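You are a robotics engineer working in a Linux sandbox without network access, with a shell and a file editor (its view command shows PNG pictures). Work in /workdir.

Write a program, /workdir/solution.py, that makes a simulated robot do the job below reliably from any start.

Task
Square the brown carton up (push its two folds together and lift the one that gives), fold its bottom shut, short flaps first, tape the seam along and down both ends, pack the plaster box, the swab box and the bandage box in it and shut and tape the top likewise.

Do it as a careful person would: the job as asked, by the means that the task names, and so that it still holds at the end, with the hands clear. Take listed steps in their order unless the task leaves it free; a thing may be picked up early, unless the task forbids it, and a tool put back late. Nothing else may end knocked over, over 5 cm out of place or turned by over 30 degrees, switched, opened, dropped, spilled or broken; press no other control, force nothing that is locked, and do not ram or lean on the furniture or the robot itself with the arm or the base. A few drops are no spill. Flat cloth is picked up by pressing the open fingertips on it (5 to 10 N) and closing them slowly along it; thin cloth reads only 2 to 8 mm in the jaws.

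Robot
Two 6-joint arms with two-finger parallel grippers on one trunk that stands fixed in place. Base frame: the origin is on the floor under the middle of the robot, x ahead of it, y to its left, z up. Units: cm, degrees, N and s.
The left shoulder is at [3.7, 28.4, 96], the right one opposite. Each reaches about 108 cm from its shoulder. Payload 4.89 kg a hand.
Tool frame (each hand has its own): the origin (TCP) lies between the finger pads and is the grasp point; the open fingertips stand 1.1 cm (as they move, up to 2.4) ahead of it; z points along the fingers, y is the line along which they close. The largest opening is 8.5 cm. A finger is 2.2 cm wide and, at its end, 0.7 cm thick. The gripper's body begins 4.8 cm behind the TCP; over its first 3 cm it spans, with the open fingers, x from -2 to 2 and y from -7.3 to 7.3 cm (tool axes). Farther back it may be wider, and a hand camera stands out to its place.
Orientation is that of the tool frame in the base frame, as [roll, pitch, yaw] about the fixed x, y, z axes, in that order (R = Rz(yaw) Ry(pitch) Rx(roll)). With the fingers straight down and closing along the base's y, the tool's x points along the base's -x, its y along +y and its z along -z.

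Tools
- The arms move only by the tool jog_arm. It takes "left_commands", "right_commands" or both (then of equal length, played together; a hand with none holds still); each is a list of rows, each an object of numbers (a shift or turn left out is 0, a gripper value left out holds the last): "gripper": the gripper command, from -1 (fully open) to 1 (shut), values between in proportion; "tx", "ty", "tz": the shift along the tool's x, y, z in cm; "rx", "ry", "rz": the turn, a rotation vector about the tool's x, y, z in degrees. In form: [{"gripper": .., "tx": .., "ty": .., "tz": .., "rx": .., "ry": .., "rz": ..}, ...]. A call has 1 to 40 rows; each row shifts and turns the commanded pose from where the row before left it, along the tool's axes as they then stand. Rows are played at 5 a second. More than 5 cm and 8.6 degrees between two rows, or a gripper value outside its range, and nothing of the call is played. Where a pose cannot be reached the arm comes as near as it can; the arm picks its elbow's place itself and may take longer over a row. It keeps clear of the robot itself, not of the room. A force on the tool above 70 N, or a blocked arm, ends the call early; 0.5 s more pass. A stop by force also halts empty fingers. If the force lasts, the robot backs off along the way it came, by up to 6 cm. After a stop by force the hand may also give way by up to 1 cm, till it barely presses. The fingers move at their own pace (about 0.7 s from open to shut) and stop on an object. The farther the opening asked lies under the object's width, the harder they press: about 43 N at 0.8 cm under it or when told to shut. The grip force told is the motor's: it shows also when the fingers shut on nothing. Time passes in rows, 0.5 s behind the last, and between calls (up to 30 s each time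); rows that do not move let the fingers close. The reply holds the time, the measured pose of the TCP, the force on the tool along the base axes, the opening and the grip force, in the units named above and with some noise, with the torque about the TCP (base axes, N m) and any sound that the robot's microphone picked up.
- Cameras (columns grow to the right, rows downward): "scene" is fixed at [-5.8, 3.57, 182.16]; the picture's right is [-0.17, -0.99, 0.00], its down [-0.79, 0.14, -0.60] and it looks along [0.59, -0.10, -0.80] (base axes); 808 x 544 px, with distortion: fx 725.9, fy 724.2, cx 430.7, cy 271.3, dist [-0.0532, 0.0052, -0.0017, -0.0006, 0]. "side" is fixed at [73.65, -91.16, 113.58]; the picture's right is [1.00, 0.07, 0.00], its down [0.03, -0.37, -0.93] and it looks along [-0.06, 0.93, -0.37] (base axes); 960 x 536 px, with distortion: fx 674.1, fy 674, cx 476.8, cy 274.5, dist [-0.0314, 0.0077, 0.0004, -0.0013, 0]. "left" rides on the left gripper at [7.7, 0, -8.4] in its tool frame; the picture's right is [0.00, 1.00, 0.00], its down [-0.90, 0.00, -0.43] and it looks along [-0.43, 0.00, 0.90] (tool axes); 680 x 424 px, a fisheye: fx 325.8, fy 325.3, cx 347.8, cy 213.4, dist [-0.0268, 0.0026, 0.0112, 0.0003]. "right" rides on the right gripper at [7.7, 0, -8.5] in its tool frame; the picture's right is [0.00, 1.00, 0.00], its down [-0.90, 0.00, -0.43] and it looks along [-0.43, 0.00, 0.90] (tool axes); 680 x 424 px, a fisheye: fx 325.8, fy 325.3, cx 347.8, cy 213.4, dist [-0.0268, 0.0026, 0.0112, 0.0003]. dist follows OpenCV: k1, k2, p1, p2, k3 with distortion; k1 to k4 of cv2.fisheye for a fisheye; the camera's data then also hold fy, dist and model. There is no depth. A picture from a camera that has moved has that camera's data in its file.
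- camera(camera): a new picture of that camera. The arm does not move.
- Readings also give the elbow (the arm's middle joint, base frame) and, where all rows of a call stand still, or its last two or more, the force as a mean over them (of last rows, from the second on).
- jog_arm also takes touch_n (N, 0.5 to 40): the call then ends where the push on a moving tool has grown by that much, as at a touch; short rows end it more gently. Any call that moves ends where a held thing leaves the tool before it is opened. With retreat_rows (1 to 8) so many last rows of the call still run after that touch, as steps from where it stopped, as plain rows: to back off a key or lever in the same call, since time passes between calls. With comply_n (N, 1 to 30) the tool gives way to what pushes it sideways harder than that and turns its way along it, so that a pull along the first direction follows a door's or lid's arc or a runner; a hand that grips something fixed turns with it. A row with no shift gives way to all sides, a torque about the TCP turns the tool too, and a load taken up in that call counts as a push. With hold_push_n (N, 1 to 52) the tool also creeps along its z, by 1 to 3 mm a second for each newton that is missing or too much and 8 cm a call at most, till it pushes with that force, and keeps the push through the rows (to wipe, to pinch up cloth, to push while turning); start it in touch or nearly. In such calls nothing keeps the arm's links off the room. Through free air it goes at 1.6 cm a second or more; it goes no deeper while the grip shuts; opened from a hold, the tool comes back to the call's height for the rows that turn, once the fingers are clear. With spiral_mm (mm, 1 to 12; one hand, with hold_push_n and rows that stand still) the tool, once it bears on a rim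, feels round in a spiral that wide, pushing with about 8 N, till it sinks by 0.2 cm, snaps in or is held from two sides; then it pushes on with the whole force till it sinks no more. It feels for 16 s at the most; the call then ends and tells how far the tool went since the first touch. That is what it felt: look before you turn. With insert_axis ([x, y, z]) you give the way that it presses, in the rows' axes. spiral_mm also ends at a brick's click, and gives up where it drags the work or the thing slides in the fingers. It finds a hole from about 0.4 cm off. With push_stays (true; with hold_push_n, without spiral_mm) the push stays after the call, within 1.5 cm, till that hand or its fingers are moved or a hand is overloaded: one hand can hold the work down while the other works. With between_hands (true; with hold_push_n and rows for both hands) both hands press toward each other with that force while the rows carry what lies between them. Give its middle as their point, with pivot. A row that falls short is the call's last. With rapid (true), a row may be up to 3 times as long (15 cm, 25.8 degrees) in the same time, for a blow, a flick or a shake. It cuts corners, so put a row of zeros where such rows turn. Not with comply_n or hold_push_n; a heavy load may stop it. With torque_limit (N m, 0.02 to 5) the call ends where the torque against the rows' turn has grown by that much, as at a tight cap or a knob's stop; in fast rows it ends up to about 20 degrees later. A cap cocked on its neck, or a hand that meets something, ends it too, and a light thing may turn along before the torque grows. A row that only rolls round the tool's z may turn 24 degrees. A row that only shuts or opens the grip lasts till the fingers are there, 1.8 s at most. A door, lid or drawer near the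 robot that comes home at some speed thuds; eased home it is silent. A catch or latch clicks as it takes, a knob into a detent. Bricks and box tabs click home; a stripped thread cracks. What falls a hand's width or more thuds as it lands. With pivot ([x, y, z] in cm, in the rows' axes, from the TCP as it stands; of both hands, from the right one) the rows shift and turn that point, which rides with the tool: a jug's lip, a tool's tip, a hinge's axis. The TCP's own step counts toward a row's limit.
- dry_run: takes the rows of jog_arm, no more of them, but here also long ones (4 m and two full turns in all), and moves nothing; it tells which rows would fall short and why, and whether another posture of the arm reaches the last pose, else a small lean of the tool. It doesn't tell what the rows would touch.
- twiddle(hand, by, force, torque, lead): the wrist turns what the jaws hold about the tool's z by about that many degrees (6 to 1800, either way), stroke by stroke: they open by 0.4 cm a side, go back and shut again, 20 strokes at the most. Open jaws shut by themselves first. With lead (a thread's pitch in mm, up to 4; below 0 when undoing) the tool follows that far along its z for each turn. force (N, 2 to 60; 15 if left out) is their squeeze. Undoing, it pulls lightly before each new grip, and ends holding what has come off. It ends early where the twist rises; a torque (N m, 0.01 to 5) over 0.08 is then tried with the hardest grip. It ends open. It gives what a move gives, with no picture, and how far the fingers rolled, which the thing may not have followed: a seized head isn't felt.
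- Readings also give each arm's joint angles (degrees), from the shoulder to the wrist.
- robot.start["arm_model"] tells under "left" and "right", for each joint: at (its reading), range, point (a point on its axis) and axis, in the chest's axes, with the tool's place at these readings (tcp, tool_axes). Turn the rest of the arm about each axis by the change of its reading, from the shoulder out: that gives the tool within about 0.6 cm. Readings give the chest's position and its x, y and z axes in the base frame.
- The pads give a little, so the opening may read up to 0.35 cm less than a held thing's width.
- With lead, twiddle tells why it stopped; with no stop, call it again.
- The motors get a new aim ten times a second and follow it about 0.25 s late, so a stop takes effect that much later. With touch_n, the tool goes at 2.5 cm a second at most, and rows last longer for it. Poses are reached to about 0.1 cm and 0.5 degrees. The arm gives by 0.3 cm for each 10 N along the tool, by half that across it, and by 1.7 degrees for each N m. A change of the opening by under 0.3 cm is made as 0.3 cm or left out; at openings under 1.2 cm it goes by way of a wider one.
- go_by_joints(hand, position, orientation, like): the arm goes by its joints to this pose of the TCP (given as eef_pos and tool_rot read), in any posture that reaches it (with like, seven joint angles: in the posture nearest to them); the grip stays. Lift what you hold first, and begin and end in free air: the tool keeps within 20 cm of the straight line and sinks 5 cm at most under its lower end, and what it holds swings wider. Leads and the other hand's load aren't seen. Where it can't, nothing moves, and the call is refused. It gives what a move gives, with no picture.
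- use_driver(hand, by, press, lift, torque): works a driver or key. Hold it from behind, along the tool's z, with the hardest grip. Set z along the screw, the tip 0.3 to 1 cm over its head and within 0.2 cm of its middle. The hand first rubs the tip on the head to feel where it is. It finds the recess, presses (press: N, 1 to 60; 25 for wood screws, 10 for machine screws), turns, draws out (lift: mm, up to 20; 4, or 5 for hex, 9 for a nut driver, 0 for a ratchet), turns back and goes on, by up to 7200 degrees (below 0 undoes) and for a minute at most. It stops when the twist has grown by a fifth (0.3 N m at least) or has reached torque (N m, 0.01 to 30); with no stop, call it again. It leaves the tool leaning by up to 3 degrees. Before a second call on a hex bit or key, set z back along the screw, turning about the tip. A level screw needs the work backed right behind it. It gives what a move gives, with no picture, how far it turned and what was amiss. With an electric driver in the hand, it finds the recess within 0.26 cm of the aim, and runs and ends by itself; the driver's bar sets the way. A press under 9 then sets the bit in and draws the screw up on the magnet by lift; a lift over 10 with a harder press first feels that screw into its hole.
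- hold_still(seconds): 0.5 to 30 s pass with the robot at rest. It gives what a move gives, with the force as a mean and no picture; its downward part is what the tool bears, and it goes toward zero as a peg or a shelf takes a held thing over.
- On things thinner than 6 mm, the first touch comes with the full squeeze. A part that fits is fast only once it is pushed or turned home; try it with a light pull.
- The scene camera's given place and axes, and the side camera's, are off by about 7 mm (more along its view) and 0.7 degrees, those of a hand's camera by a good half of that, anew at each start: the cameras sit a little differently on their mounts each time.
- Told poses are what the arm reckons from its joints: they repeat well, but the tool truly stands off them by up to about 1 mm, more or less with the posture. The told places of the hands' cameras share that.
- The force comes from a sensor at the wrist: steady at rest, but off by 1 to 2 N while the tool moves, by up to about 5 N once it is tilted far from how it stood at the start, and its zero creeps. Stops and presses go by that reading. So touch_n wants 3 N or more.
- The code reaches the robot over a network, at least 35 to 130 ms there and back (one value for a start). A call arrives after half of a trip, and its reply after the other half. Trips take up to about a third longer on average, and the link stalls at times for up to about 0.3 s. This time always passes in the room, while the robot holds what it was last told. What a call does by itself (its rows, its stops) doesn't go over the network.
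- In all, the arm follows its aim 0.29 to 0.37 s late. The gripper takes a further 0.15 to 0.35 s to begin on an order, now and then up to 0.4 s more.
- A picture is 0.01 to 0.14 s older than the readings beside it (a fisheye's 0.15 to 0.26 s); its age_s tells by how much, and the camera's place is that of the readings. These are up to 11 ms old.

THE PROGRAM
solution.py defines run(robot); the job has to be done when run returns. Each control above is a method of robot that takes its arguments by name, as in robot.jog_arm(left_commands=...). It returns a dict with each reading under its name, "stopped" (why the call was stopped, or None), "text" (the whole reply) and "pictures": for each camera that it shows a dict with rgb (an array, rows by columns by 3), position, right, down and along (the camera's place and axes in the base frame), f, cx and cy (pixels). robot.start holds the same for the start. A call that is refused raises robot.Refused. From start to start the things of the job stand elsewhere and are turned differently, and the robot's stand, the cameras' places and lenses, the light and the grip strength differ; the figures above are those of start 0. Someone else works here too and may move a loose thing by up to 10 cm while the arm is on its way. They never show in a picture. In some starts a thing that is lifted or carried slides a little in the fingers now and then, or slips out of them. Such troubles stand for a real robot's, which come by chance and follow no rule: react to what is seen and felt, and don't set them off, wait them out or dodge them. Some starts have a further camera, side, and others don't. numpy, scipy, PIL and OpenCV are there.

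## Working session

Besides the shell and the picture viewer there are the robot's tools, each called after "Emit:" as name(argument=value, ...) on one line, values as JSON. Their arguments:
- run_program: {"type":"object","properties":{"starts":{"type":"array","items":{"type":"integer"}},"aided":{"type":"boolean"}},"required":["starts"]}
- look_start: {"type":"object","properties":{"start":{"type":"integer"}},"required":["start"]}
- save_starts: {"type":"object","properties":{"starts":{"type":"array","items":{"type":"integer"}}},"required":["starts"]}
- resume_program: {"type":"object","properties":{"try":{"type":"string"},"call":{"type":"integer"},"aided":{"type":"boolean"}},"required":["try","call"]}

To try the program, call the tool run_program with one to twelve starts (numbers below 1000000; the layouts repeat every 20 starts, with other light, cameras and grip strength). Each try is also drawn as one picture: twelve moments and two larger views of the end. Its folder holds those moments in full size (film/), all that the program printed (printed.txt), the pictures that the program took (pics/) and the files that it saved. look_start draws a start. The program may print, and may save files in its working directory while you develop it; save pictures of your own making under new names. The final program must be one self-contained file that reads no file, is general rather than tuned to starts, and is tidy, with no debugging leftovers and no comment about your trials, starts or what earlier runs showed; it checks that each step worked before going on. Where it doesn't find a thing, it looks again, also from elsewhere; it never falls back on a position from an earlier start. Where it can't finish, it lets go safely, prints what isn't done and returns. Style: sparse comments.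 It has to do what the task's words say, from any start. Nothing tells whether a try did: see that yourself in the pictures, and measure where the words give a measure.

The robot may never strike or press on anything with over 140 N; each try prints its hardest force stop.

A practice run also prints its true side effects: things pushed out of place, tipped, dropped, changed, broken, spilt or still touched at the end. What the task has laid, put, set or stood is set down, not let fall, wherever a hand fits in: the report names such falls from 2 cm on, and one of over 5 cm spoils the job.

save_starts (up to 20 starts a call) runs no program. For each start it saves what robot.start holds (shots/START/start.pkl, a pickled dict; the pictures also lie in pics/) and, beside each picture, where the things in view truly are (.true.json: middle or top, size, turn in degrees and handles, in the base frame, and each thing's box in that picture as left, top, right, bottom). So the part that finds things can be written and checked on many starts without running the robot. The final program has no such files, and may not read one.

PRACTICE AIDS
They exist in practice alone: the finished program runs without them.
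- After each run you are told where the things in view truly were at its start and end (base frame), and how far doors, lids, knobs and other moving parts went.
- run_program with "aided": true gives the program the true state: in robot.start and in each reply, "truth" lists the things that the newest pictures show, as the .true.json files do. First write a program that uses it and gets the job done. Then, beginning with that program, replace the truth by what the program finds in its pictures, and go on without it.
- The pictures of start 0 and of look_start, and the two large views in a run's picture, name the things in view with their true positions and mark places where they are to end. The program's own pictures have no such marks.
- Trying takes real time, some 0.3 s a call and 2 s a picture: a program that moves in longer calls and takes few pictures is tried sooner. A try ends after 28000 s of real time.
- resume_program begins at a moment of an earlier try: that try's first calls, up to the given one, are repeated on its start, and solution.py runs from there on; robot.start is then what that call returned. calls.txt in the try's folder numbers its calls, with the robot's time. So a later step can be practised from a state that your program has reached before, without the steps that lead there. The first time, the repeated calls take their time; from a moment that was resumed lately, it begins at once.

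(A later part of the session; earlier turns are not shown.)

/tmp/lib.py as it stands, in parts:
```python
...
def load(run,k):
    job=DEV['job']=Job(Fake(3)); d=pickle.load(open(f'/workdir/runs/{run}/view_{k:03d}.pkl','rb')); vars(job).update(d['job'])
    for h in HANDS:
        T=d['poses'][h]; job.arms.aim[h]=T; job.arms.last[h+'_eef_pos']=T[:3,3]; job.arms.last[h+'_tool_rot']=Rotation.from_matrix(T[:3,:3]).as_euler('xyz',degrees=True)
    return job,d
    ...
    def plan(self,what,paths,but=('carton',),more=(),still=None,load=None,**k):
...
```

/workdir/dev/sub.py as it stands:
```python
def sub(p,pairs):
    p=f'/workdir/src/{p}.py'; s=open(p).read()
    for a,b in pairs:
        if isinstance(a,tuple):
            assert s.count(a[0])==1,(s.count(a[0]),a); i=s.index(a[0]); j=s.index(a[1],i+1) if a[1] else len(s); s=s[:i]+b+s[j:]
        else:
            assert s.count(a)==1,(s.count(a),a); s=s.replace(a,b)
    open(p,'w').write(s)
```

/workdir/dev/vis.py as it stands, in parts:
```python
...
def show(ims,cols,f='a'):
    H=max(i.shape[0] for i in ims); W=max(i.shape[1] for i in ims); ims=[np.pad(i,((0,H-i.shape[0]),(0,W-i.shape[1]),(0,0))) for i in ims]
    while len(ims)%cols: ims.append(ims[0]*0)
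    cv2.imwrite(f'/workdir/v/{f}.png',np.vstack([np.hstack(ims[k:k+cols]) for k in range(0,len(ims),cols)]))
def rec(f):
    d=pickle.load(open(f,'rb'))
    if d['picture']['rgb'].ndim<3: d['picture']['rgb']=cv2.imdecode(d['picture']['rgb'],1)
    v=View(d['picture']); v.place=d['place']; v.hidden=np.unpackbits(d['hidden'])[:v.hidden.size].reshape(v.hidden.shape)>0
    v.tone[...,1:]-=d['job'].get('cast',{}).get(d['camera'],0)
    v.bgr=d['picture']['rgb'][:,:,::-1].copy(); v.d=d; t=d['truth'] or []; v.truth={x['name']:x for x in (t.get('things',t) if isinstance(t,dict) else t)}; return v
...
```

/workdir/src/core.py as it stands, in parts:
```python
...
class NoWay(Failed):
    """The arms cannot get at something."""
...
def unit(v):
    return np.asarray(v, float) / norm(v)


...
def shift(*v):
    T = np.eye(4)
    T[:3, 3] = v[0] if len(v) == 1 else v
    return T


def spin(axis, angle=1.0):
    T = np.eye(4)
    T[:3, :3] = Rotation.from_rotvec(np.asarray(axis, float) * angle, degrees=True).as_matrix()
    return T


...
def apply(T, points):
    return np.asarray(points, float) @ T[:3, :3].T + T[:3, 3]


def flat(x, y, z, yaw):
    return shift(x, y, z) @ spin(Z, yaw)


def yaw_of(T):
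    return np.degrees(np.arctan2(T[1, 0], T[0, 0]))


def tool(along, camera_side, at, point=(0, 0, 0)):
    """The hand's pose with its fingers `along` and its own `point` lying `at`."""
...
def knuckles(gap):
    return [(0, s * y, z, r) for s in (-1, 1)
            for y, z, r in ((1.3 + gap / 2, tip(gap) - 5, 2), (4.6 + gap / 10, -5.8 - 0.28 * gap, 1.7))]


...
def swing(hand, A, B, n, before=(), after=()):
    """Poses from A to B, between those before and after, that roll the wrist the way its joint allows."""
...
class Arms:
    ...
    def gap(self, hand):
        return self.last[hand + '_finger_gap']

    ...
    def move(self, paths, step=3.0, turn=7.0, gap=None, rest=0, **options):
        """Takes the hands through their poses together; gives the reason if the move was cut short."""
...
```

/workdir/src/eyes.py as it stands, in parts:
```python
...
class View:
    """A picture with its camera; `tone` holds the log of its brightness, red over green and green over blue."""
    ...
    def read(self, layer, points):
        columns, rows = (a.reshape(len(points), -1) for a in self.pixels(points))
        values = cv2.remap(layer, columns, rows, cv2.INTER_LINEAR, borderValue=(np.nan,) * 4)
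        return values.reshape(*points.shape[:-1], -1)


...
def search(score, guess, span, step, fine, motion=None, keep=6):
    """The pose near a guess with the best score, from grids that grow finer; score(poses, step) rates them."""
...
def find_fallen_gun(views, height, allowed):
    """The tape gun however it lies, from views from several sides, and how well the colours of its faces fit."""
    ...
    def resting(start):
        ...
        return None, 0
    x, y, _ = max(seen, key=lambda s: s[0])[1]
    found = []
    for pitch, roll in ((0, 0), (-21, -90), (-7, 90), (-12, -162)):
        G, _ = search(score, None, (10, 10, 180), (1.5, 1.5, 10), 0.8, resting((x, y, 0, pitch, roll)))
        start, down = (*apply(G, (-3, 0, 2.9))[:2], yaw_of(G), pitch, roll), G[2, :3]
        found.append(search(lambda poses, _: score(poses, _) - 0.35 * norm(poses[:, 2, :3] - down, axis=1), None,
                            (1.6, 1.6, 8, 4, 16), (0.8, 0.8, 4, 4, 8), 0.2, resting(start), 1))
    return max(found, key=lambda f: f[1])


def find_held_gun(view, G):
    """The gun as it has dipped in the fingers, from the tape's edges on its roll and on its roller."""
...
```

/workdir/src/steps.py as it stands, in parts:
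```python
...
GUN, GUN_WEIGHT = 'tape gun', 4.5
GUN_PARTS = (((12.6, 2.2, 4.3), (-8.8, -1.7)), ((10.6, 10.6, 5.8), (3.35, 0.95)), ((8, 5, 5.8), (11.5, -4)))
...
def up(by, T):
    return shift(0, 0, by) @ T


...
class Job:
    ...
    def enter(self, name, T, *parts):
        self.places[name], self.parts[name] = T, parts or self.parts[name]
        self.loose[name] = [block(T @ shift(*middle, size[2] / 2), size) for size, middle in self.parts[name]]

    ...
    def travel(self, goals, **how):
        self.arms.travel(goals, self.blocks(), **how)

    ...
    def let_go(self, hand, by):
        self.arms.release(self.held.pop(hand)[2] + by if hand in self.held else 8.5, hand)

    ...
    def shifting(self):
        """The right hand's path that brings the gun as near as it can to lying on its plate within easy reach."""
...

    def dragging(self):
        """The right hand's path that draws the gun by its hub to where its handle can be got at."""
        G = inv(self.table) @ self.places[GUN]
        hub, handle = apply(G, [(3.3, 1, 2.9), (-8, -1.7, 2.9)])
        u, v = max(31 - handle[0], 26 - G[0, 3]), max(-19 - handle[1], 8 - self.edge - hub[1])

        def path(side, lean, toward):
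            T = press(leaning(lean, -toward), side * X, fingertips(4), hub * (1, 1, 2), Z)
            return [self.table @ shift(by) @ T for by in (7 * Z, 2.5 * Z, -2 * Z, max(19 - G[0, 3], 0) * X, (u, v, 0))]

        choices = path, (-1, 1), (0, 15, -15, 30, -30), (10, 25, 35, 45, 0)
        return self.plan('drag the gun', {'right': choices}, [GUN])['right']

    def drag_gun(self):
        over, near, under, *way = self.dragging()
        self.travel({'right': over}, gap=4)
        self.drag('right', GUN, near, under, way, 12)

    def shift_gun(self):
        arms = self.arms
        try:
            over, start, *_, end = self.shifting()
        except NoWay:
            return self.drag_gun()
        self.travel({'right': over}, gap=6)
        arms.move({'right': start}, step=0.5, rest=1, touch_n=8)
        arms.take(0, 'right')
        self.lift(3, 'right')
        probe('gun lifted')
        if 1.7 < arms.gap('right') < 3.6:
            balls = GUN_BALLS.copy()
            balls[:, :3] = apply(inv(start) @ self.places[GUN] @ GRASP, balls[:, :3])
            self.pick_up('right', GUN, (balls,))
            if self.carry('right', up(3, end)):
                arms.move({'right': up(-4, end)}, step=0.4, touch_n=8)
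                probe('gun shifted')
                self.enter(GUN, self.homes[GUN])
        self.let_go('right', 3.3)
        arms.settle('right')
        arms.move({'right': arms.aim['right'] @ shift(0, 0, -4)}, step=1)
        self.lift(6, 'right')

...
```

Emit:
run_program(starts=[164,169,160,172,177,186], aided=true)

```text
start 164: the program ran to its end; ended at 784 s after 300 calls; force stops 0; side effects: none; picture: runs/062_start164/film.png
truly, at the start (base frame, cm): brown carton middle [65.0, -18.4, 72.2], turned -51.0 degrees; plaster box middle [39.7, 4.4, 73.6], turned 57.0 degrees; brown carton inside top [61.7, -21.0, 79.8], turned -51.0 degrees; swab box middle [49.3, 2.2, 73.9], turned -134.0 degrees; bandage box middle [59.0, 12.6, 73.8], turned 91.0 degrees; brown carton back bottom flap middle [67.7, -35.5, 73.1], turned to 0.0 degrees (shut 90.0, open 0.0); brown carton front bottom flap middle [58.3, -23.8, 72.2], turned to 0.0 degrees (shut 90.0, open 0.0); brown carton left bottom flap middle [56.4, -20.9, 72.8], turned to 0.0 degrees (shut 90.0, open 0.0); brown carton right bottom flap middle [70.3, -37.9, 72.4], turned to -0.0 degrees (shut 90.0, open 0.0); brown carton back wall middle [74.4, -30.0, 73.1], turned to 178.0 degrees (shut 90.0, open 0.0); brown carton left wall middle [62.7, -15.7, 72.8], turned to 2.0 degrees (shut 90.0, open 0.0); brown carton right wall middle [76.7, -32.7, 72.4], turned to 2.0 degrees (shut 90.0, open 0.0); brown carton back top flap middle [81.1, -24.5, 73.1], turned to 0.0 degrees (shut 90.0, open 0.0); brown carton front top flap middle [71.7, -12.9, 72.2], turned to 0.0 degrees (shut 90.0, open 0.0); brown carton left top flap middle [69.1, -10.5, 72.8], turned to 0.0 degrees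 (shut 90.0, open 0.0); brown carton right top flap middle [83.0, -27.5, 72.4], turned to -0.0 degrees (shut 90.0, open 0.0)
truly, at the end (base frame, cm): brown carton middle [67.3, -13.2, 77.0], turned -44.0 degrees; plaster box middle [65.9, -22.6, 74.3], turned -43.0 degrees; brown carton inside top [62.0, -18.7, 72.8], turned -44.0 degrees; swab box middle [58.2, -15.5, 74.6], turned -43.0 degrees; bandage box middle [65.6, -22.1, 77.7], turned -43.0 degrees; brown carton left top flap middle [56.8, -13.7, 81.4], turned to 90.0 degrees (shut 90.0, open 0.0); brown carton right top flap middle [67.4, -24.0, 81.4], turned to 90.0 degrees (shut 90.0, open 0.0); brown carton left wall middle [54.0, -11.1, 77.0], turned to 88.8 degrees (shut 90.0, open 0.0); brown carton right wall middle [70.2, -26.6, 77.0], turned to 88.8 degrees (shut 90.0, open 0.0); brown carton back top flap middle [59.5, -21.7, 81.8], turned to 90.1 degrees (shut 90.0, open 0.0); brown carton front top flap middle [64.7, -15.9, 81.8], turned to 90.3 degrees (shut 90.0, open 0.0); brown carton back wall middle [56.9, -24.5, 77.0], turned to 91.2 degrees (shut 90.0, open 0.0); brown carton left bottom flap middle [56.8, -13.7, 72.5], turned to 89.7 degrees (shut 90.0, open 0.0); brown carton right bottom flap middle [67.4, -24.0, 72.5], turned to 89.7 degrees (shut 90.0, open 0.0); red tape gun middle [93.1, -40.4, 74.9], turned 49.0 degrees; brown carton back bottom flap middle [59.5, -21.7, 72.2], turned to 90.0 degrees (shut 90.0, open 0.0)
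truly, parts that move: brown carton back bottom flap turns from 90 (shut) to 0 (open) degrees: 0 at the start, -1.5 to 90.3 on the way, 90 at the end; brown carton front bottom flap turns from 90 (shut) to 0 (open) degrees: 0 at the start, -1.5 to 90.5 on the way, 90 at the end; brown carton left bottom flap turns from 90 (shut) to 0 (open) degrees: 0 at the start, 0 to 100.6 on the way, 89.7 at the end; brown carton right bottom flap turns from 90 (shut) to 0 (open) degrees: -0 at the start, -0 to 93 on the way, 89.7 at the end; brown carton back wall turns from 90 (shut) to 0 (open) degrees: 178 at the start, 45.7 to 178 on the way, 91.2 at the end; brown carton left wall turns from 90 (shut) to 0 (open) degrees: 2 at the start, 2 to 134.3 on the way, 88.8 at the end; brown carton right wall turns from 90 (shut) to 0 (open) degrees: 2 at the start, 2 to 134.3 on the way, 88.8 at the end; brown carton back top flap turns from 90 (shut) to 0 (open) degrees: 0 at the start, -42.2 to 90.6 on the way, 90.1 at the end
The carton is packed, and taped at both ends.
783.9 shut

start 169: the program ran to its end; ended at 781 s after 284 calls; force stops 0; side effects: none; picture: runs/062_start169/film.png
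truly, at the start (base frame, cm): brown carton middle [75.0, -13.7, 72.2], turned -35.0 degrees; plaster box middle [48.2, 4.8, 73.6], turned -97.0 degrees; brown carton inside top [72.6, -17.2, 79.8], turned -35.0 degrees; swab box middle [58.9, 9.9, 73.9], turned -44.0 degrees; bandage box middle [69.1, 14.5, 73.8], turned -7.0 degrees; brown carton left bottom flap middle [67.4, -18.4, 72.8], turned to 0.0 degrees (shut 90.0, open 0.0); brown carton front bottom flap middle [70.0, -20.8, 72.2], turned to 0.0 degrees (shut 90.0, open 0.0); brown carton back bottom flap middle [82.3, -29.4, 73.1], turned to 0.0 degrees (shut 90.0, open 0.0); brown carton left wall middle [72.1, -11.7, 72.8], turned to 2.0 degrees (shut 90.0, open 0.0); brown carton right bottom flap middle [85.4, -31.1, 72.4], turned to -0.0 degrees (shut 90.0, open 0.0); brown carton back wall middle [87.2, -22.3, 73.1], turned to 178.0 degrees (shut 90.0, open 0.0); brown carton right wall middle [90.1, -24.4, 72.4], turned to 2.0 degrees (shut 90.0, open 0.0); brown carton left top flap middle [76.9, -5.0, 72.8], turned to 0.0 degrees (shut 90.0, open 0.0); brown carton front top flap middle [80.0, -6.7, 72.2], turned to 0.0 degrees (shut 90.0, open 0.0); brown carton back top flap middle [92.2, -15.3, 73.1], turned to 0.0 degrees (shut 90.0, open 0.0); brown carton right top flap middle [94.9, -17.6, 72.4], turned to -0.0 degrees (shut 90.0, open 0.0)
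truly, at the end (base frame, cm): brown carton middle [77.1, -9.9, 77.0], turned -48.0 degrees; plaster box middle [74.5, -18.6, 74.3], turned 132.0 degrees; brown carton inside top [71.4, -15.1, 72.8], turned -48.0 degrees; swab box middle [67.9, -11.2, 74.6], turned -48.0 degrees; bandage box middle [74.3, -18.4, 77.7], turned -48.0 degrees; brown carton left top flap middle [66.3, -9.6, 81.4], turned to 90.0 degrees (shut 90.0, open 0.0); brown carton right top flap middle [76.4, -20.4, 81.4], turned to 90.0 degrees (shut 90.0, open 0.0); brown carton left wall middle [63.8, -6.8, 77.0], turned to 90.9 degrees (shut 90.0, open 0.0); brown carton right wall middle [78.9, -23.3, 77.0], turned to 90.9 degrees (shut 90.0, open 0.0); brown carton back top flap middle [68.4, -17.5, 81.8], turned to 90.1 degrees (shut 90.0, open 0.0); brown carton front top flap middle [74.3, -12.5, 81.8], turned to 90.3 degrees (shut 90.0, open 0.0); brown carton left bottom flap middle [66.3, -9.6, 72.5], turned to 89.7 degrees (shut 90.0, open 0.0); brown carton back wall middle [65.6, -20.1, 77.0], turned to 89.1 degrees (shut 90.0, open 0.0); brown carton right bottom flap middle [76.4, -20.4, 72.5], turned to 89.7 degrees (shut 90.0, open 0.0); brown carton back bottom flap middle [68.4, -17.5, 72.2], turned to 90.0 degrees (shut 90.0, open 0.0); brown carton front bottom flap middle [74.3, -12.5, 72.2], turned to 90.0 degrees (shut 90.0, open 0.0)
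truly, parts that move: brown carton left bottom flap turns from 90 (shut) to 0 (open) degrees: 0 at the start, 0 to 100.7 on the way, 89.7 at the end; brown carton front bottom flap turns from 90 (shut) to 0 (open) degrees: 0 at the start, -1.1 to 90.6 on the way, 90 at the end; brown carton back bottom flap turns from 90 (shut) to 0 (open) degrees: 0 at the start, -1.5 to 90.3 on the way, 90 at the end; brown carton left wall turns from 90 (shut) to 0 (open) degrees: 2 at the start, 2 to 134.6 on the way, 90.9 at the end; brown carton right bottom flap turns from 90 (shut) to 0 (open) degrees: -0 at the start, -0 to 98.5 on the way, 89.7 at the end; brown carton back wall turns from 90 (shut) to 0 (open) degrees: 178 at the start, 45.4 to 178 on the way, 89.1 at the end; brown carton right wall turns from 90 (shut) to 0 (open) degrees: 2 at the start, 2 to 134.6 on the way, 90.9 at the end; brown carton left top flap turns from 90 (shut) to 0 (open) degrees: 0 at the start, 0 to 97.6 on the way, 90 at the end
The carton is packed, and taped at both ends.
780.5 shut

start 160: the program ran to its end; ended at 640 s after 243 calls; force stops 0; side effects: none; picture: runs/062_start160/film.png
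truly, at the start (base frame, cm): brown carton middle [72.1, -14.2, 72.2], turned -45.0 degrees; plaster box middle [44.4, -0.7, 73.6], turned 177.0 degrees; brown carton inside top [69.1, -17.2, 79.8], turned -45.0 degrees; swab box middle [53.0, 6.9, 73.9], turned -32.0 degrees; bandage box middle [67.6, 12.2, 73.8], turned -40.0 degrees; brown carton back bottom flap middle [76.6, -30.9, 73.1], turned to 0.0 degrees (shut 90.0, open 0.0); brown carton right bottom flap middle [79.3, -33.1, 72.4], turned to -0.0 degrees (shut 90.0, open 0.0); brown carton front bottom flap middle [66.0, -20.3, 72.2], turned to 0.0 degrees (shut 90.0, open 0.0); brown carton back wall middle [82.7, -24.8, 73.1], turned to 178.0 degrees (shut 90.0, open 0.0); brown carton left bottom flap middle [63.8, -17.5, 72.8], turned to 0.0 degrees (shut 90.0, open 0.0); brown carton right wall middle [85.2, -27.3, 72.4], turned to 2.0 degrees (shut 90.0, open 0.0); brown carton left wall middle [69.6, -11.7, 72.8], turned to 2.0 degrees (shut 90.0, open 0.0); brown carton back top flap middle [88.8, -18.7, 73.1], turned to 0.0 degrees (shut 90.0, open 0.0); brown carton right top flap middle [91.0, -21.4, 72.4], turned to -0.0 degrees (shut 90.0, open 0.0); brown carton front top flap middle [78.2, -8.1, 72.2], turned to 0.0 degrees (shut 90.0, open 0.0); brown carton left top flap middle [75.4, -5.9, 72.8], turned to 0.0 degrees (shut 90.0, open 0.0)
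truly, at the end (base frame, cm): brown carton middle [71.1, -10.5, 77.0], turned -42.0 degrees; plaster box middle [69.9, -19.1, 74.3], turned 138.0 degrees; brown carton inside top [65.9, -16.2, 72.8], turned -42.0 degrees; swab box middle [62.1, -12.3, 74.6], turned 138.0 degrees; bandage box middle [69.6, -18.9, 77.7], turned -41.0 degrees; brown carton left top flap middle [60.6, -11.4, 81.4], turned to 90.0 degrees (shut 90.0, open 0.0); brown carton right top flap middle [71.5, -21.3, 81.4], turned to 90.0 degrees (shut 90.0, open 0.0); brown carton left wall middle [57.7, -8.9, 77.0], turned to 88.6 degrees (shut 90.0, open 0.0); brown carton right wall middle [74.4, -23.8, 77.0], turned to 88.6 degrees (shut 90.0, open 0.0); brown carton back top flap middle [63.6, -19.3, 81.8], turned to 89.9 degrees (shut 90.0, open 0.0); brown carton front top flap middle [68.5, -13.4, 81.8], turned to 90.3 degrees (shut 90.0, open 0.0); brown carton left bottom flap middle [60.6, -11.4, 72.5], turned to 89.7 degrees (shut 90.0, open 0.0); brown carton back wall middle [61.1, -22.2, 77.0], turned to 91.4 degrees (shut 90.0, open 0.0); brown carton right bottom flap middle [71.5, -21.3, 72.5], turned to 89.7 degrees (shut 90.0, open 0.0); brown carton back bottom flap middle [63.6, -19.3, 72.2], turned to 90.0 degrees (shut 90.0, open 0.0); brown carton front bottom flap middle [68.5, -13.4, 72.2], turned to 90.0 degrees (shut 90.0, open 0.0)
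truly, parts that move: brown carton back bottom flap turns from 90 (shut) to 0 (open) degrees: 0 at the start, -2.8 to 90.3 on the way, 90 at the end; brown carton right bottom flap turns from 90 (shut) to 0 (open) degrees: -0 at the start, -0 to 94.1 on the way, 89.7 at the end; brown carton front bottom flap turns from 90 (shut) to 0 (open) degrees: 0 at the start, -1.5 to 90.7 on the way, 90 at the end; brown carton back wall turns from 90 (shut) to 0 (open) degrees: 178 at the start, 45.5 to 178 on the way, 91.4 at the end; brown carton left bottom flap turns from 90 (shut) to 0 (open) degrees: 0 at the start, 0 to 102 on the way, 89.7 at the end; brown carton right wall turns from 90 (shut) to 0 (open) degrees: 2 at the start, 2 to 134.5 on the way, 88.6 at the end; brown carton left wall turns from 90 (shut) to 0 (open) degrees: 2 at the start, 2 to 134.5 on the way, 88.6 at the end; brown carton back top flap turns from 90 (shut) to 0 (open) degrees: 0 at the start, -33.7 to 90.6 on the way, 89.9 at the end
The carton is packed, and taped at both ends.
640.2 shut

start 172: the program ran to its end; ended at 704 s after 267 calls; force stops 0; side effects: none; picture: runs/062_start172/film.png
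truly, at the start (base frame, cm): brown carton middle [73.0, -10.3, 72.2], turned -40.0 degrees; plaster box middle [48.7, 4.9, 73.6], turned 133.0 degrees; brown carton inside top [70.3, -13.6, 79.8], turned -40.0 degrees; swab box middle [52.8, 15.5, 73.9], turned 160.0 degrees; bandage box middle [61.1, 23.9, 73.8], turned -98.0 degrees; brown carton left bottom flap middle [65.1, -14.4, 72.8], turned to 0.0 degrees (shut 90.0, open 0.0); brown carton front bottom flap middle [67.5, -17.0, 72.2], turned to 0.0 degrees (shut 90.0, open 0.0); brown carton back bottom flap middle [79.0, -26.6, 73.1], turned to 0.0 degrees (shut 90.0, open 0.0); brown carton left wall middle [70.4, -8.1, 72.8], turned to 2.0 degrees (shut 90.0, open 0.0); brown carton right bottom flap middle [81.9, -28.6, 72.4], turned to -0.0 degrees (shut 90.0, open 0.0); brown carton back wall middle [84.5, -20.0, 73.1], turned to 178.0 degrees (shut 90.0, open 0.0); brown carton left top flap middle [75.7, -1.8, 72.8], turned to 0.0 degrees (shut 90.0, open 0.0); brown carton right wall middle [87.2, -22.3, 72.4], turned to 2.0 degrees (shut 90.0, open 0.0); brown carton front top flap middle [78.6, -3.7, 72.2], turned to 0.0 degrees (shut 90.0, open 0.0); brown carton back top flap middle [90.1, -13.4, 73.1], turned to 0.0 degrees (shut 90.0, open 0.0); brown carton right top flap middle [92.5, -15.9, 72.4], turned to -0.0 degrees (shut 90.0, open 0.0)
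truly, at the end (base frame, cm): brown carton middle [74.2, -5.7, 77.0], turned -44.0 degrees; plaster box middle [72.4, -14.5, 74.3], turned 136.0 degrees; brown carton inside top [68.9, -11.3, 72.8], turned -44.0 degrees; swab box middle [65.4, -7.5, 74.6], turned -45.0 degrees; bandage box middle [72.0, -13.8, 77.7], turned -44.0 degrees; brown carton left top flap middle [63.3, -6.1, 81.4], turned to 90.0 degrees (shut 90.0, open 0.0); brown carton right top flap middle [74.2, -16.0, 81.4], turned to 90.0 degrees (shut 90.0, open 0.0); brown carton left wall middle [60.6, -3.4, 77.0], turned to 92.2 degrees (shut 90.0, open 0.0); brown carton right wall middle [76.8, -18.8, 77.0], turned to 92.2 degrees (shut 90.0, open 0.0); brown carton back top flap middle [65.8, -13.7, 81.8], turned to 90.1 degrees (shut 90.0, open 0.0); brown carton front top flap middle [71.6, -8.5, 81.8], turned to 90.3 degrees (shut 90.0, open 0.0); brown carton left bottom flap middle [63.3, -6.1, 72.5], turned to 89.7 degrees (shut 90.0, open 0.0); brown carton back wall middle [63.2, -16.4, 77.0], turned to 87.8 degrees (shut 90.0, open 0.0); brown carton right bottom flap middle [74.2, -16.0, 72.5], turned to 89.7 degrees (shut 90.0, open 0.0); brown carton back bottom flap middle [65.8, -13.7, 72.2], turned to 90.0 degrees (shut 90.0, open 0.0); brown carton front bottom flap middle [71.6, -8.5, 72.2], turned to 90.0 degrees (shut 90.0, open 0.0)
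truly, parts that move: brown carton left bottom flap turns from 90 (shut) to 0 (open) degrees: 0 at the start, 0 to 101.2 on the way, 89.7 at the end; brown carton front bottom flap turns from 90 (shut) to 0 (open) degrees: 0 at the start, -1.5 to 90.4 on the way, 90 at the end; brown carton back bottom flap turns from 90 (shut) to 0 (open) degrees: 0 at the start, -7.5 to 90.3 on the way, 90 at the end; brown carton left wall turns from 90 (shut) to 0 (open) degrees: 2 at the start, 2 to 134.8 on the way, 92.2 at the end; brown carton right bottom flap turns from 90 (shut) to 0 (open) degrees: -0 at the start, -0 to 93.6 on the way, 89.7 at the end; brown carton back wall turns from 90 (shut) to 0 (open) degrees: 178 at the start, 45.2 to 178 on the way, 87.8 at the end; brown carton left top flap turns from 90 (shut) to 0 (open) degrees: 0 at the start, 0 to 98.1 on the way, 90 at the end; brown carton right wall turns from 90 (shut) to 0 (open) degrees: 2 at the start, 2 to 134.8 on the way, 92.2 at the end
The carton is packed, and taped at both ends.
703.8 shut

start 177: the program ran to its end; ended at 797 s after 306 calls; force stops 0; side effects: none; picture: runs/062_start177/film.png
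truly, at the start (base frame, cm): brown carton middle [65.9, -0.8, 72.2], turned -29.0 degrees; plaster box middle [47.0, 14.1, 73.6], turned 133.0 degrees; brown carton inside top [63.9, -4.5, 79.8], turned -29.0 degrees; swab box middle [56.0, 19.3, 73.9], turned -48.0 degrees; bandage box middle [57.7, 33.7, 73.8], turned 83.0 degrees; brown carton left bottom flap middle [58.8, -6.3, 72.8], turned to 0.0 degrees (shut 90.0, open 0.0); brown carton front bottom flap middle [61.7, -8.4, 72.2], turned to 0.0 degrees (shut 90.0, open 0.0); brown carton left wall middle [62.9, 0.9, 72.8], turned to 2.0 degrees (shut 90.0, open 0.0); brown carton back bottom flap middle [74.8, -15.7, 73.1], turned to 0.0 degrees (shut 90.0, open 0.0); brown carton right bottom flap middle [78.0, -17.1, 72.4], turned to -0.0 degrees (shut 90.0, open 0.0); brown carton back wall middle [79.0, -8.2, 73.1], turned to 178.0 degrees (shut 90.0, open 0.0); brown carton left top flap middle [66.9, 8.1, 72.8], turned to 0.0 degrees (shut 90.0, open 0.0); brown carton front top flap middle [70.2, 6.7, 72.2], turned to 0.0 degrees (shut 90.0, open 0.0); brown carton right wall middle [82.1, -10.0, 72.4], turned to 2.0 degrees (shut 90.0, open 0.0); brown carton back top flap middle [83.2, -0.7, 73.1], turned to 0.0 degrees (shut 90.0, open 0.0); brown carton right top flap middle [86.1, -2.8, 72.4], turned to -0.0 degrees (shut 90.0, open 0.0)
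truly, at the end (base frame, cm): brown carton middle [73.1, 5.9, 77.0], turned -32.0 degrees; plaster box middle [73.6, -2.9, 74.3], turned 148.0 degrees; brown carton inside top [69.0, -0.6, 72.8], turned -32.0 degrees; swab box middle [65.1, 2.5, 74.6], turned 148.0 degrees; bandage box middle [72.9, -2.8, 77.7], turned -32.0 degrees; brown carton left top flap middle [62.8, 3.4, 81.4], turned to 90.0 degrees (shut 90.0, open 0.0); brown carton right top flap middle [75.2, -4.5, 81.4], turned to 90.0 degrees (shut 90.0, open 0.0); brown carton left wall middle [59.6, 5.4, 77.0], turned to 89.6 degrees (shut 90.0, open 0.0); brown carton back top flap middle [67.0, -3.9, 81.8], turned to 90.1 degrees (shut 90.0, open 0.0); brown carton right wall middle [78.5, -6.6, 77.0], turned to 89.6 degrees (shut 90.0, open 0.0); brown carton front top flap middle [71.0, 2.7, 81.8], turned to 90.3 degrees (shut 90.0, open 0.0); brown carton back wall middle [64.9, -7.1, 77.0], turned to 90.4 degrees (shut 90.0, open 0.0); brown carton left bottom flap middle [62.8, 3.4, 72.5], turned to 89.7 degrees (shut 90.0, open 0.0); brown carton right bottom flap middle [75.2, -4.5, 72.5], turned to 89.7 degrees (shut 90.0, open 0.0); brown carton back bottom flap middle [67.0, -3.9, 72.2], turned to 90.0 degrees (shut 90.0, open 0.0); brown carton front bottom flap middle [71.0, 2.7, 72.2], turned to 90.0 degrees (shut 90.0, open 0.0)
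truly, parts that move: brown carton left bottom flap turns from 90 (shut) to 0 (open) degrees: 0 at the start, 0 to 100.4 on the way, 89.7 at the end; brown carton front bottom flap turns from 90 (shut) to 0 (open) degrees: 0 at the start, -1.4 to 90.8 on the way, 90 at the end; brown carton left wall turns from 90 (shut) to 0 (open) degrees: 2 at the start, 2 to 135 on the way, 89.6 at the end; brown carton back bottom flap turns from 90 (shut) to 0 (open) degrees: 0 at the start, -6.2 to 90.3 on the way, 90 at the end; brown carton right bottom flap turns from 90 (shut) to 0 (open) degrees: -0 at the start, -0 to 98.1 on the way, 89.7 at the end; brown carton back wall turns from 90 (shut) to 0 (open) degrees: 178 at the start, 45 to 178 on the way, 90.4 at the end; brown carton left top flap turns from 90 (shut) to 0 (open) degrees: 0 at the start, 0 to 97.7 on the way, 90 at the end; brown carton front top flap turns from 90 (shut) to 0 (open) degrees: 0 at the start, -37.6 to 90.3 on the way, 90.3 at the end
The carton is packed, and taped at both ends.
796.9 shut

start 186: the program ran to its end; ended at 1717 s after 672 calls; force stops 0; side effects: none; picture: runs/062_start186/film.png
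truly, at the start (base frame, cm): brown carton middle [71.4, -2.4, 72.2], turned -50.0 degrees; plaster box middle [41.8, 16.6, 73.6], turned -44.0 degrees; brown carton inside top [68.2, -5.1, 79.8], turned -50.0 degrees; swab box middle [49.7, 25.5, 73.9], turned -54.0 degrees; bandage box middle [64.3, 27.5, 73.8], turned -132.0 degrees; brown carton back bottom flap middle [74.4, -19.5, 73.1], turned to 0.0 degrees (shut 90.0, open 0.0); brown carton right bottom flap middle [76.9, -21.9, 72.4], turned to -0.0 degrees (shut 90.0, open 0.0); brown carton front bottom flap middle [64.8, -8.0, 72.2], turned to 0.0 degrees (shut 90.0, open 0.0); brown carton back wall middle [81.0, -14.0, 73.1], turned to 178.0 degrees (shut 90.0, open 0.0); brown carton left bottom flap middle [62.8, -5.0, 72.8], turned to 0.0 degrees (shut 90.0, open 0.0); brown carton right wall middle [83.3, -16.7, 72.4], turned to 2.0 degrees (shut 90.0, open 0.0); brown carton left wall middle [69.2, 0.3, 72.8], turned to 2.0 degrees (shut 90.0, open 0.0); brown carton back top flap middle [87.6, -8.4, 73.1], turned to 0.0 degrees (shut 90.0, open 0.0); brown carton right top flap middle [89.6, -11.4, 72.4], turned to -0.0 degrees (shut 90.0, open 0.0); brown carton front top flap middle [78.1, 3.1, 72.2], turned to 0.0 degrees (shut 90.0, open 0.0); brown carton left top flap middle [75.5, 5.5, 72.8], turned to 0.0 degrees (shut 90.0, open 0.0)
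truly, at the end (base frame, cm): brown carton middle [70.3, 2.4, 77.0], turned -40.0 degrees; plaster box middle [69.9, -6.3, 74.3], turned -39.0 degrees; brown carton inside top [65.4, -3.5, 72.8], turned -40.0 degrees; swab box middle [62.5, -0.1, 74.6], turned -41.0 degrees; bandage box middle [69.3, -6.1, 77.7], turned 142.0 degrees; brown carton back top flap middle [62.7, -7.3, 84.1], turned to 52.3 degrees (shut 90.0, open 0.0); brown carton front top flap middle [68.4, 0.0, 84.1], turned to 52.5 degrees (shut 90.0, open 0.0); brown carton left top flap middle [59.9, 1.1, 81.5], turned to 88.1 degrees (shut 90.0, open 0.0); brown carton left wall middle [57.0, 3.5, 77.0], turned to 88.6 degrees (shut 90.0, open 0.0); brown carton right top flap middle [71.1, -8.4, 81.5], turned to 88.1 degrees (shut 90.0, open 0.0); brown carton back wall middle [60.7, -9.6, 77.0], turned to 91.4 degrees (shut 90.0, open 0.0); brown carton left bottom flap middle [59.9, 1.1, 72.5], turned to 89.7 degrees (shut 90.0, open 0.0); red tape gun middle [92.3, -23.7, 74.7], turned 145.0 degrees; brown carton back bottom flap middle [63.2, -6.7, 72.2], turned to 90.0 degrees (shut 90.0, open 0.0); brown carton front bottom flap middle [67.9, -0.6, 72.2], turned to 90.0 degrees (shut 90.0, open 0.0); brown carton right wall middle [74.1, -10.8, 77.0], turned to 88.6 degrees (shut 90.0, open 0.0)
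truly, parts that move: brown carton back bottom flap turns from 90 (shut) to 0 (open) degrees: 0 at the start, -1.5 to 90.3 on the way, 90 at the end; brown carton right bottom flap turns from 90 (shut) to 0 (open) degrees: -0 at the start, -0 to 97 on the way, 89.7 at the end; brown carton front bottom flap turns from 90 (shut) to 0 (open) degrees: 0 at the start, -1.4 to 90.8 on the way, 90 at the end; brown carton back wall turns from 90 (shut) to 0 (open) degrees: 178 at the start, 45.1 to 178 on the way, 91.4 at the end; brown carton left bottom flap turns from 90 (shut) to 0 (open) degrees: 0 at the start, 0 to 99.1 on the way, 89.7 at the end; brown carton right wall turns from 90 (shut) to 0 (open) degrees: 2 at the start, 2 to 134.9 on the way, 88.6 at the end; brown carton left wall turns from 90 (shut) to 0 (open) degrees: 2 at the start, 2 to 134.9 on the way, 88.6 at the end; brown carton back top flap turns from 90 (shut) to 0 (open) degrees: 0 at the start, -29.1 to 90.6 on the way, 52.3 at the end
Stopped: cannot take the tape gun. Not done: shut and tape its top.
1717.0 shut
```

```bash
cd /workdir; for s in 164 169 160 172 177; do echo == $s; grep -E "DROP|fallen|dragged|gun lifted|gun shifted|CROWD|TROUBLE|moved (swab|plas|band)" runs/062_start$s/log.txt | sed -E 's/\| l .*//' | cut -c1-90 | tr '\n' ';' | cut -c1-900; echo; done; echo == 186;  grep -E "DROP|fallen|dragged|gun lifted|gun shifted|CROWD|TROUBLE|shift the|drag the|FAILED" runs/062_start186/log.txt | sed -E 's/\| l .*\| r/r/' | cut -c1-130 | head -34
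```

```text
== 164
DROP k 11 tilt 37 from [ 23. -12.  17.] 0.0;SEE #25 fallen [ 10.4 -17.1   7. ] [-162.  -12.   96.] 0.81;[gun lifted] t=282.3   ;[gun shifted] t=288.9 stopped in row 11 (right hand): the force on the tool changed by as ;SEE #33 fallen [ 31. -15.   5.] [-90. -21.  60.] 0.76;[gun lifted] t=341.2   ;[gun shifted] t=348.1 stopped in row 12 (right hand): the force on the tool changed by as ;CROWD [-3.   0.3  0. ];[swab box dragged] t=482.2   ;    moved swab box [-2.9  0.2  0. ] tilt 0 t None;[plaster box dragged] t=507.3   ;    moved plaster box [-1.7  3.6  0. ] tilt 0 t None;    moved plaster box [ 26.3 -30.4   0.7] tilt 0 t None;    moved swab box [ 11.1 -16.9   0.7] tilt 0 t None;    moved bandage box [  5.1 -34.5   3.9] tilt 0 t None;    moved plaster box [ 1.4 -0.2  0. ] tilt 0 t None;    moved swab box [ 0.6 -0.9  0. ] tilt 0 t None;    moved bandage box [ 1.3 -0.2  0. ] tilt 0 t None;

== 169
DROP k 6 tilt 76 from [ 13. -14.  30.] 2.2;CROWD [-2.6 -4.   0. ];[swab box dragged] t=384.4   ;    moved swab box [-2.2 -3.9  0. ] tilt 0 t None;[plaster box dragged] t=408.5   ;    moved plaster box [-2.2  5.4  0. ] tilt 0 t None;    moved plaster box [ 28.2 -28.5   0.7] tilt 0 t None;    moved swab box [ 11.4 -16.7   0.7] tilt 0 t None;    moved bandage box [  4.9 -32.6   3.9] tilt 0 t None;[gun lifted] t=669.6   ;[gun shifted] t=675.7 stopped in row 11 (right hand): the force on the tool changed by as ;

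== 160
DROP k 6 tilt 76 from [ 11. -15.  30.] 2.2;CROWD [-6.4 -0.5  0. ];[swab box dragged] t=349.9   ;    moved swab box [-6.3 -0.4  0. ] tilt 0 t None;[plaster box dragged] t=370.8   ;    moved plaster box [ 5.  -3.1  0. ] tilt 0 t None;    moved plaster box [ 18.8 -16.    0.7] tilt 0 t None;    moved swab box [ 14.7 -18.5   0.7] tilt 0 t None;    moved bandage box [  0.3 -31.8   3.9] tilt 0 t None;    moved plaster box [1.5 0.7 0. ] tilt 0 t None;    moved bandage box [1.5 0.7 0. ] tilt 0 t None;

== 172
DROP k 4 tilt 85 from [  8. -15.  35.] 2.2;CROWD [-0.1 -4.1  0. ];[swab box dragged] t=351.2   ;    moved swab box [-0.2 -4.   0. ] tilt 0 t None;[plaster box dragged] t=371.7   ;    moved plaster box [ 0.8 -3.7  0. ] tilt 0 t None;    moved plaster box [ 21.6 -16.    0.7] tilt 0 t None;    moved swab box [ 12.2 -18.7   0.7] tilt 0 t None;[DROPPED] t=480.7 stopped in row 11 (left hand): the held thing left the tool; the command;    moved bandage box [  3.4 -13.4   0. ] tilt 0 t None;    moved bandage box [  6.3 -24.7   3.9] tilt 0 t None;    moved plaster box [1.3 0.3 0. ] tilt 0 t None;    moved bandage box [1.2 0.3 0. ] tilt 0 t None;[gun lifted] t=595.6   ;[gun shifted] t=601.5 stopped in row 11 (right hand): the force on the tool changed by as ;

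== 177
DROP k 9 tilt 54 from [21. -6. 23.] 0.0;SEE #27 fallen [ 8.4 -6.9  7. ] [-162.  -12.   53.] 0.35;SEE #30 fallen [ -2.3 -10.7   5. ] [ -90.  -21. -158.] 0.34;SEE #33 fallen [ -1.4 -10.7   5. ] [ -90.  -21. -159.] 0.34;[TROUBLE cannot find the tape gun] t=329.9   ;[TROUBLE the carton has slipped] t=366.1   ;[TROUBLE the carton has slipped] t=395.6   ;CROWD [-3.4 -2.7  0. ];[swab box dragged] t=433.8   ;    moved swab box [-3.3 -2.6  0. ] tilt 0 t None;[plaster box dragged] t=453.9   ;    moved plaster box [-6.5  4.4  0. ] tilt 0 t None;    moved plaster box [ 31.8 -22.7   0.7] tilt 0 t None;    moved swab box [ 11.9 -14.5   0.7] tilt 0 t None;    moved bandage box [ 14.  -37.8   3.9] tilt 0 t None;    moved plaster box [1.2 1.3 0. ] tilt 0 t None;    moved bandage box [1.2 1.3 0. ] tilt 0 t None;SEE #71 fallen [ 21.7 -19.    5. ] [-90. -21.  74.] 0.69;SEE #74 fallen [ 21.8 -18.7   5. ] [-9

== 186
DROP k 4 tilt 85 from [  9. -16.  35.] 0.0
SEE #25 fallen [29.5  2.9  5. ] [ -90.  -21. -130.] 0.34
SEE #28 fallen [30.6  1.6  5. ] [ -90.  -21. -139.] 0.35
SEE #31 fallen [31.  2.  5.] [ -90.  -21. -139.] 0.45
[tape gun dragged] t=322.9   r [31.96 -0.95  6.29] F [1.8 1.  1.5] g 4.03
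SEE #39 fallen [31.4  3.1  5. ] [ -90.  -21. -140.] 0.69
[TROUBLE looking no way for the arms to look] t=365.6   r [28.3  10.64 31.14] F [ 1.1 -0.8 -0.1] g 8.51
[TROUBLE looking no way for the arms to look] t=367.5   r [28.31 10.64 31.13] F [ 1.6 -1.2 -0.1] g 8.51
SEE #42 fallen [31.4  2.9  5.4] [ -94.  -22. -140.] 0.68
[tape gun dragged] t=395.5   r [31.8  -1.08  6.21] F [2.7 0.1 1.1] g 3.99
SEE #50 fallen [30.7  3.3  5. ] [ -90.  -21. -139.] 0.69
[TROUBLE looking no way for the arms to look] t=437.8   r [27.69 10.89 31.08] F [ 1.7 -0.9 -0.7] g 8.47
[TROUBLE looking no way for the arms to look] t=439.7   r [27.7  10.9  31.07] F [ 1.7 -1.  -0.5] g 8.47
SEE #53 fallen [30.3  2.5  5.9] [ -94.  -24. -137.] 0.67
[tape gun dragged] t=467.8   r [32.   -0.83  6.26] F [ 2.4 -0.   1.1] g 4.03
SEE #61 fallen [30.1  3.5  5. ] [ -90.  -21. -138.] 0.69
[TROUBLE looking no way for the arms to look] t=510.5   r [27.1  11.06 31.14] F [ 1.7 -1.3 -0.3] g 8.47
[TROUBLE looking no way for the arms to look] t=512.4   r [27.1  11.06 31.13] F [ 2.1 -1.1 -0.3] g 8.47
SEE #64 fallen [29.7  3.   5.6] [ -94.  -23. -136.] 0.66
[tape gun dragged] t=540.1   r [31.9  -1.1   6.31] F [ 2.3 -0.2  1. ] g 4.03
SEE #72 fallen [29.4  4.2  5. ] [ -90.  -21. -129.] 0.65
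[TROUBLE looking no way for the arms to look] t=582.6   r [26.38 11.84 31.13] F [ 1.9 -1.4 -0.3] g 8.47
[TROUBLE looking no way for the arms to look] t=584.6   r [26.39 11.84 31.12] F [ 1.8 -1.6 -0.1] g 8.47
SEE #75 fallen [28.7  3.2  5.5] [ -96.  -22. -127.] 0.68
[tape gun dragged] t=613.1   r [32.78 -1.04  6.25] F [2.1 0.1 0.8] g 4.03
SEE #83 fallen [29.3  3.8  5. ] [ -90.  -21. -133.] 0.67
[TROUBLE looking no way for the arms to look] t=655.9   r [26.31 11.46 31.04] F [ 1.9 -1.  -0.1] g 8.51
[TROUBLE looking no way for the arms to look] t=657.8   r [26.29 11.45 31.08] F [ 2.1 -1.2 -0.3] g 8.51
SEE #86 fallen [29.1  3.4  5.4] [ -94.  -22. -132.] 0.66
[tape gun dragged] t=685.4   r [32.42 -0.92  6.12] F [ 2.4 -0.1  1.1] g 3.99
SEE #94 fallen [28.5  4.4  5. ] [ -90.  -21. -131.] 0.67
[TROUBLE looking no way for the arms to look] t=727.9   r [25.49 11.92 31.05] F [ 1.9 -1.   0. ] g 8.51
[TROUBLE looking no way for the arms to look] t=729.8   r [25.48 11.93 31.05] F [ 1.8 -0.7  0. ] g 8.51
SEE #97 fallen [28.1  3.7  5.5] [ -96.  -20. -132.] 0.66
```

```bash
cd /workdir; cat > /tmp/i.py <<'E'
exec(open('/workdir/dev/vis.py').read())
ims=[]
for r,k in (('186',29),('186',31),('186',39),('177',25),('177',27),('177',30)):
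    v=rec(f'/workdir/runs/062_start{r}/view_{k:03d}.pkl'); im=cv2.resize(np.uint8(255*(v.bgr/255)**0.75),None,fx=.62,fy=.62,interpolation=cv2.INTER_AREA); cv2.putText(im,f'{r} {k}',(5,20),0,.7,(0,255,0),2); ims.append(im)
show(ims,3)
E
python3 /tmp/i.py; grep -nE -B3 -A3 "tape gun dragged" runs/062_start186/log.txt | sed -n 9,16p | cut -c1-170; grep -E "drag the gun" runs/062_start186/log.txt | head -3
```

```text
62-plan look -1.93 {'right': (20, 15, 90), 'left': None}
63-[TROUBLE looking no way for the arms to look] t=367.5   | l [-5.04  6.81 19.77] F [-1.3  0.3 19.5] g 0.0 | r [28.31 10.64 31.13] F [ 1.6 -1.2 -0.1] g 8.51
64-SEE #42 fallen [31.4  2.9  5.4] [ -94.  -22. -140.] 0.68
65:[tape gun dragged] t=395.5   | l [-5.04  6.81 19.77] F [-1.3  0.3 19.4] g 0.0 | r [31.8  -1.08  6.21] F [2.7 0.1 1.1] g 3.99
66-SEE #43 red tape gun at [33.   0.7] -148 err [27.29 14.8 ] 18.5 0.5 
67-SEE #44 red tape gun at [32.5 -0.1] -143 err [26.63 14.07] 23.8 0.47 
68-SEE #45 red tape gun at [31.2  0.2] -151 err [25.42 14.65] 15.5 0.17 
--
plan drag the gun 0.46 {'right': (-1, -30, 45), 'left': None}
```

View /workdir/v/a.png

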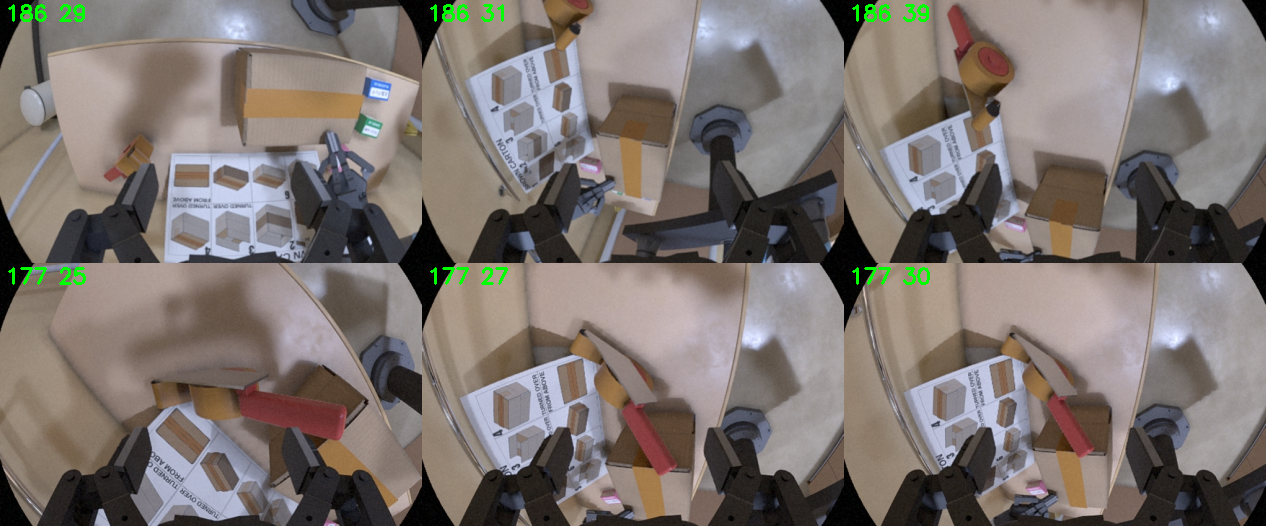

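```bash
cd /workdir; cat > /tmp/e4.py <<'E'
exec(open('/workdir/dev/sub.py').read())
sub('eyes',[("""    return max(found, key=lambda f: f[1])


def find_held_gun""","""    if max(f[1] for f in found) < 0.55:
        G, leaning_score = search(score, None, (15, 15, 180, 60, 180), (2.5, 2.5, 20, 20, 45), 0.2,
                                  resting((x, y, 0, 0, 0)), 16)
        found.append((G, leaning_score - 0.15))
    return max(found, key=lambda f: f[1])


def find_held_gun""")])
sub('steps',[
("""    def dragging(self):""",'''    def hauling(self):
        """The right hand's path that takes the gun, standing on edge, by its roll to where its handle can be got at."""
        G = self.places[GUN]
        hub, along = apply(G, (3.35, 0.95, 2.9)), np.cross(G[:3, 2], Z)
        if norm(along) < 0.8:
            raise NoWay('the tape gun is not on edge')

        def path(nearer, yaw, lean, side):
            way = spin(G[:3, 2], lean)[:3, :3] @ unit(np.cross(G[:3, 2], along))
            start = tool(way, side * np.cross(way, G[:3, 2]), hub - 2.5 * way)
            goal = apply(self.table, (34 - nearer, -13 - nearer, 5.3))
            end = flat(*goal, yaw_of(self.table) + yaw - yaw_of(G)) @ shift(-hub) @ start
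            return [start @ shift(0, 0, -7), start, *swing('right', up(4, start), up(4, end), 5), end]

        yaws = 60, 30, 90, 0, 120, 150, 180, -150, -30, -120, -60, -90
        choices = path, (0, 4), yaws, (0, 20, -20, 40, -40, 55, -55), (-1, 1)
        return self.plan('haul the gun', {'right': choices}, [GUN], load={'right': (knuckles(8),)})['right']

    def dragging(self):'''),
(("        try:\n            over, start, *_, end = self.shifting()","        arms.move({'right': start}, step=0.5"),"""        for planner, width in ((self.shifting, 2.6), (self.hauling, 5.6)):
            with suppress(NoWay):
                over, start, *_, end = planner()
                break
        else:
            return self.drag_gun()
        self.travel({'right': over}, gap=min(width + 3.4, 8.5))
"""),
("        if 1.7 < arms.gap('right') < 3.6:","        if abs(arms.gap('right') - width) < 1:"),
("""                self.enter(GUN, self.homes[GUN])
        self.let_go('right', 3.3)""","""                self.enter(GUN, end @ inv(start) @ self.places[GUN])
        self.let_go('right', 3.3)"""),
])
E
python3 /tmp/e4.py; sed -i 's/leaning_score/propped/g' src/eyes.py; cat > /tmp/j.py <<'E'
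exec(open('/tmp/lib.py').read())
def rec(f):
    d=pickle.load(open(f,'rb')); d['picture']['rgb']=cv2.imdecode(d['picture']['rgb'],1)
    v=View(d['picture']); v.place=d['place']; v.hidden=np.unpackbits(d['hidden'])[:v.hidden.size].reshape(v.hidden.shape)>0
    v.tone[...,1:]-=d['job'].get('cast',{}).get(d['camera'],0); return v
import time
for r,k in (('062_start177',27),('062_start177',30),('062_start177',33),('062_start186',25),('062_start186',31),('062_start186',39),('058_start146',24),('058_start146',27)):
    job,d=load(r,k); t=time.time(); G,s=find_fallen_gun([rec(f'/workdir/runs/{r}/view_{j:03d}.pkl') for j in (k-2,k-1,k)],job.table[2,3],job.on_table)
    D=inv(job.table)@G; print(r[-3:],k,round(float(s),2),D[:3,3].round(1),Rotation.from_matrix(D[:3,:3]).as_euler('xyz',degrees=True).round(),round(time.time()-t),end=' ')
    job.enter(GUN,G,*GUN_PARTS)
    for f in (job.shifting,job.hauling):
        try: P=f(); print(f.__name__,round(job.merits[-1],2),job.picks['right'],end=' ')
        except NoWay as e: print(f.__name__,'NO',round(job.merits[-1],2),end=' ')
    print()
E
python3 /tmp/j.py
```

```text
177 27 0.49 [ 14.6 -11.3   7.2] [-56.  38.  63.] 12 shifting 0.91 ((90, -35), -12.5, 40, -1) hauling 0.58 (0, 30, 0, -1) 
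177 30 0.47 [ 15.1 -11.5   7.4] [-62.  38.  62.] 12 shifting 0.85 ((90, -35), -12.5, 40, -1) hauling 0.76 (0, 30, -20, 1) 
177 33 0.45 [ 15.3 -11.6   7.5] [-65.  38.  62.] 11 shifting 0.81 ((90, -35), -12.5, 40, -1) hauling 0.78 (0, 30, 0, -1) 
186 25 0.34 [29.5  2.9  5. ] [ -90.  -21. -130.] 11 shifting NO -4.66 hauling 0.91 (0, -150, 40, 1) 
186 31 0.45 [31.  2.  5.] [ -90.  -21. -139.] 11 shifting NO -4.56 hauling 0.65 (4, 150, 40, 1) 
186 39 0.69 [31.4  3.1  5. ] [ -90.  -21. -140.] 2 shifting NO -4.9 hauling 0.67 (4, 150, 40, 1) 
146 24 0.55 [ 7.3 -7.1  5.1] [-90. -22. -13.] 2 shifting -0.03 ((90, -35), -7, -20, -1) hauling 0.28 (0, 60, -20, -1) 
146 27 0.56 [ 7.4 -6.9  5.1] [-90. -19. -10.] 2 shifting -0.09 ((90, -35), -7, -20, -1) hauling 0.31 (0, 60, -20, -1) 
```

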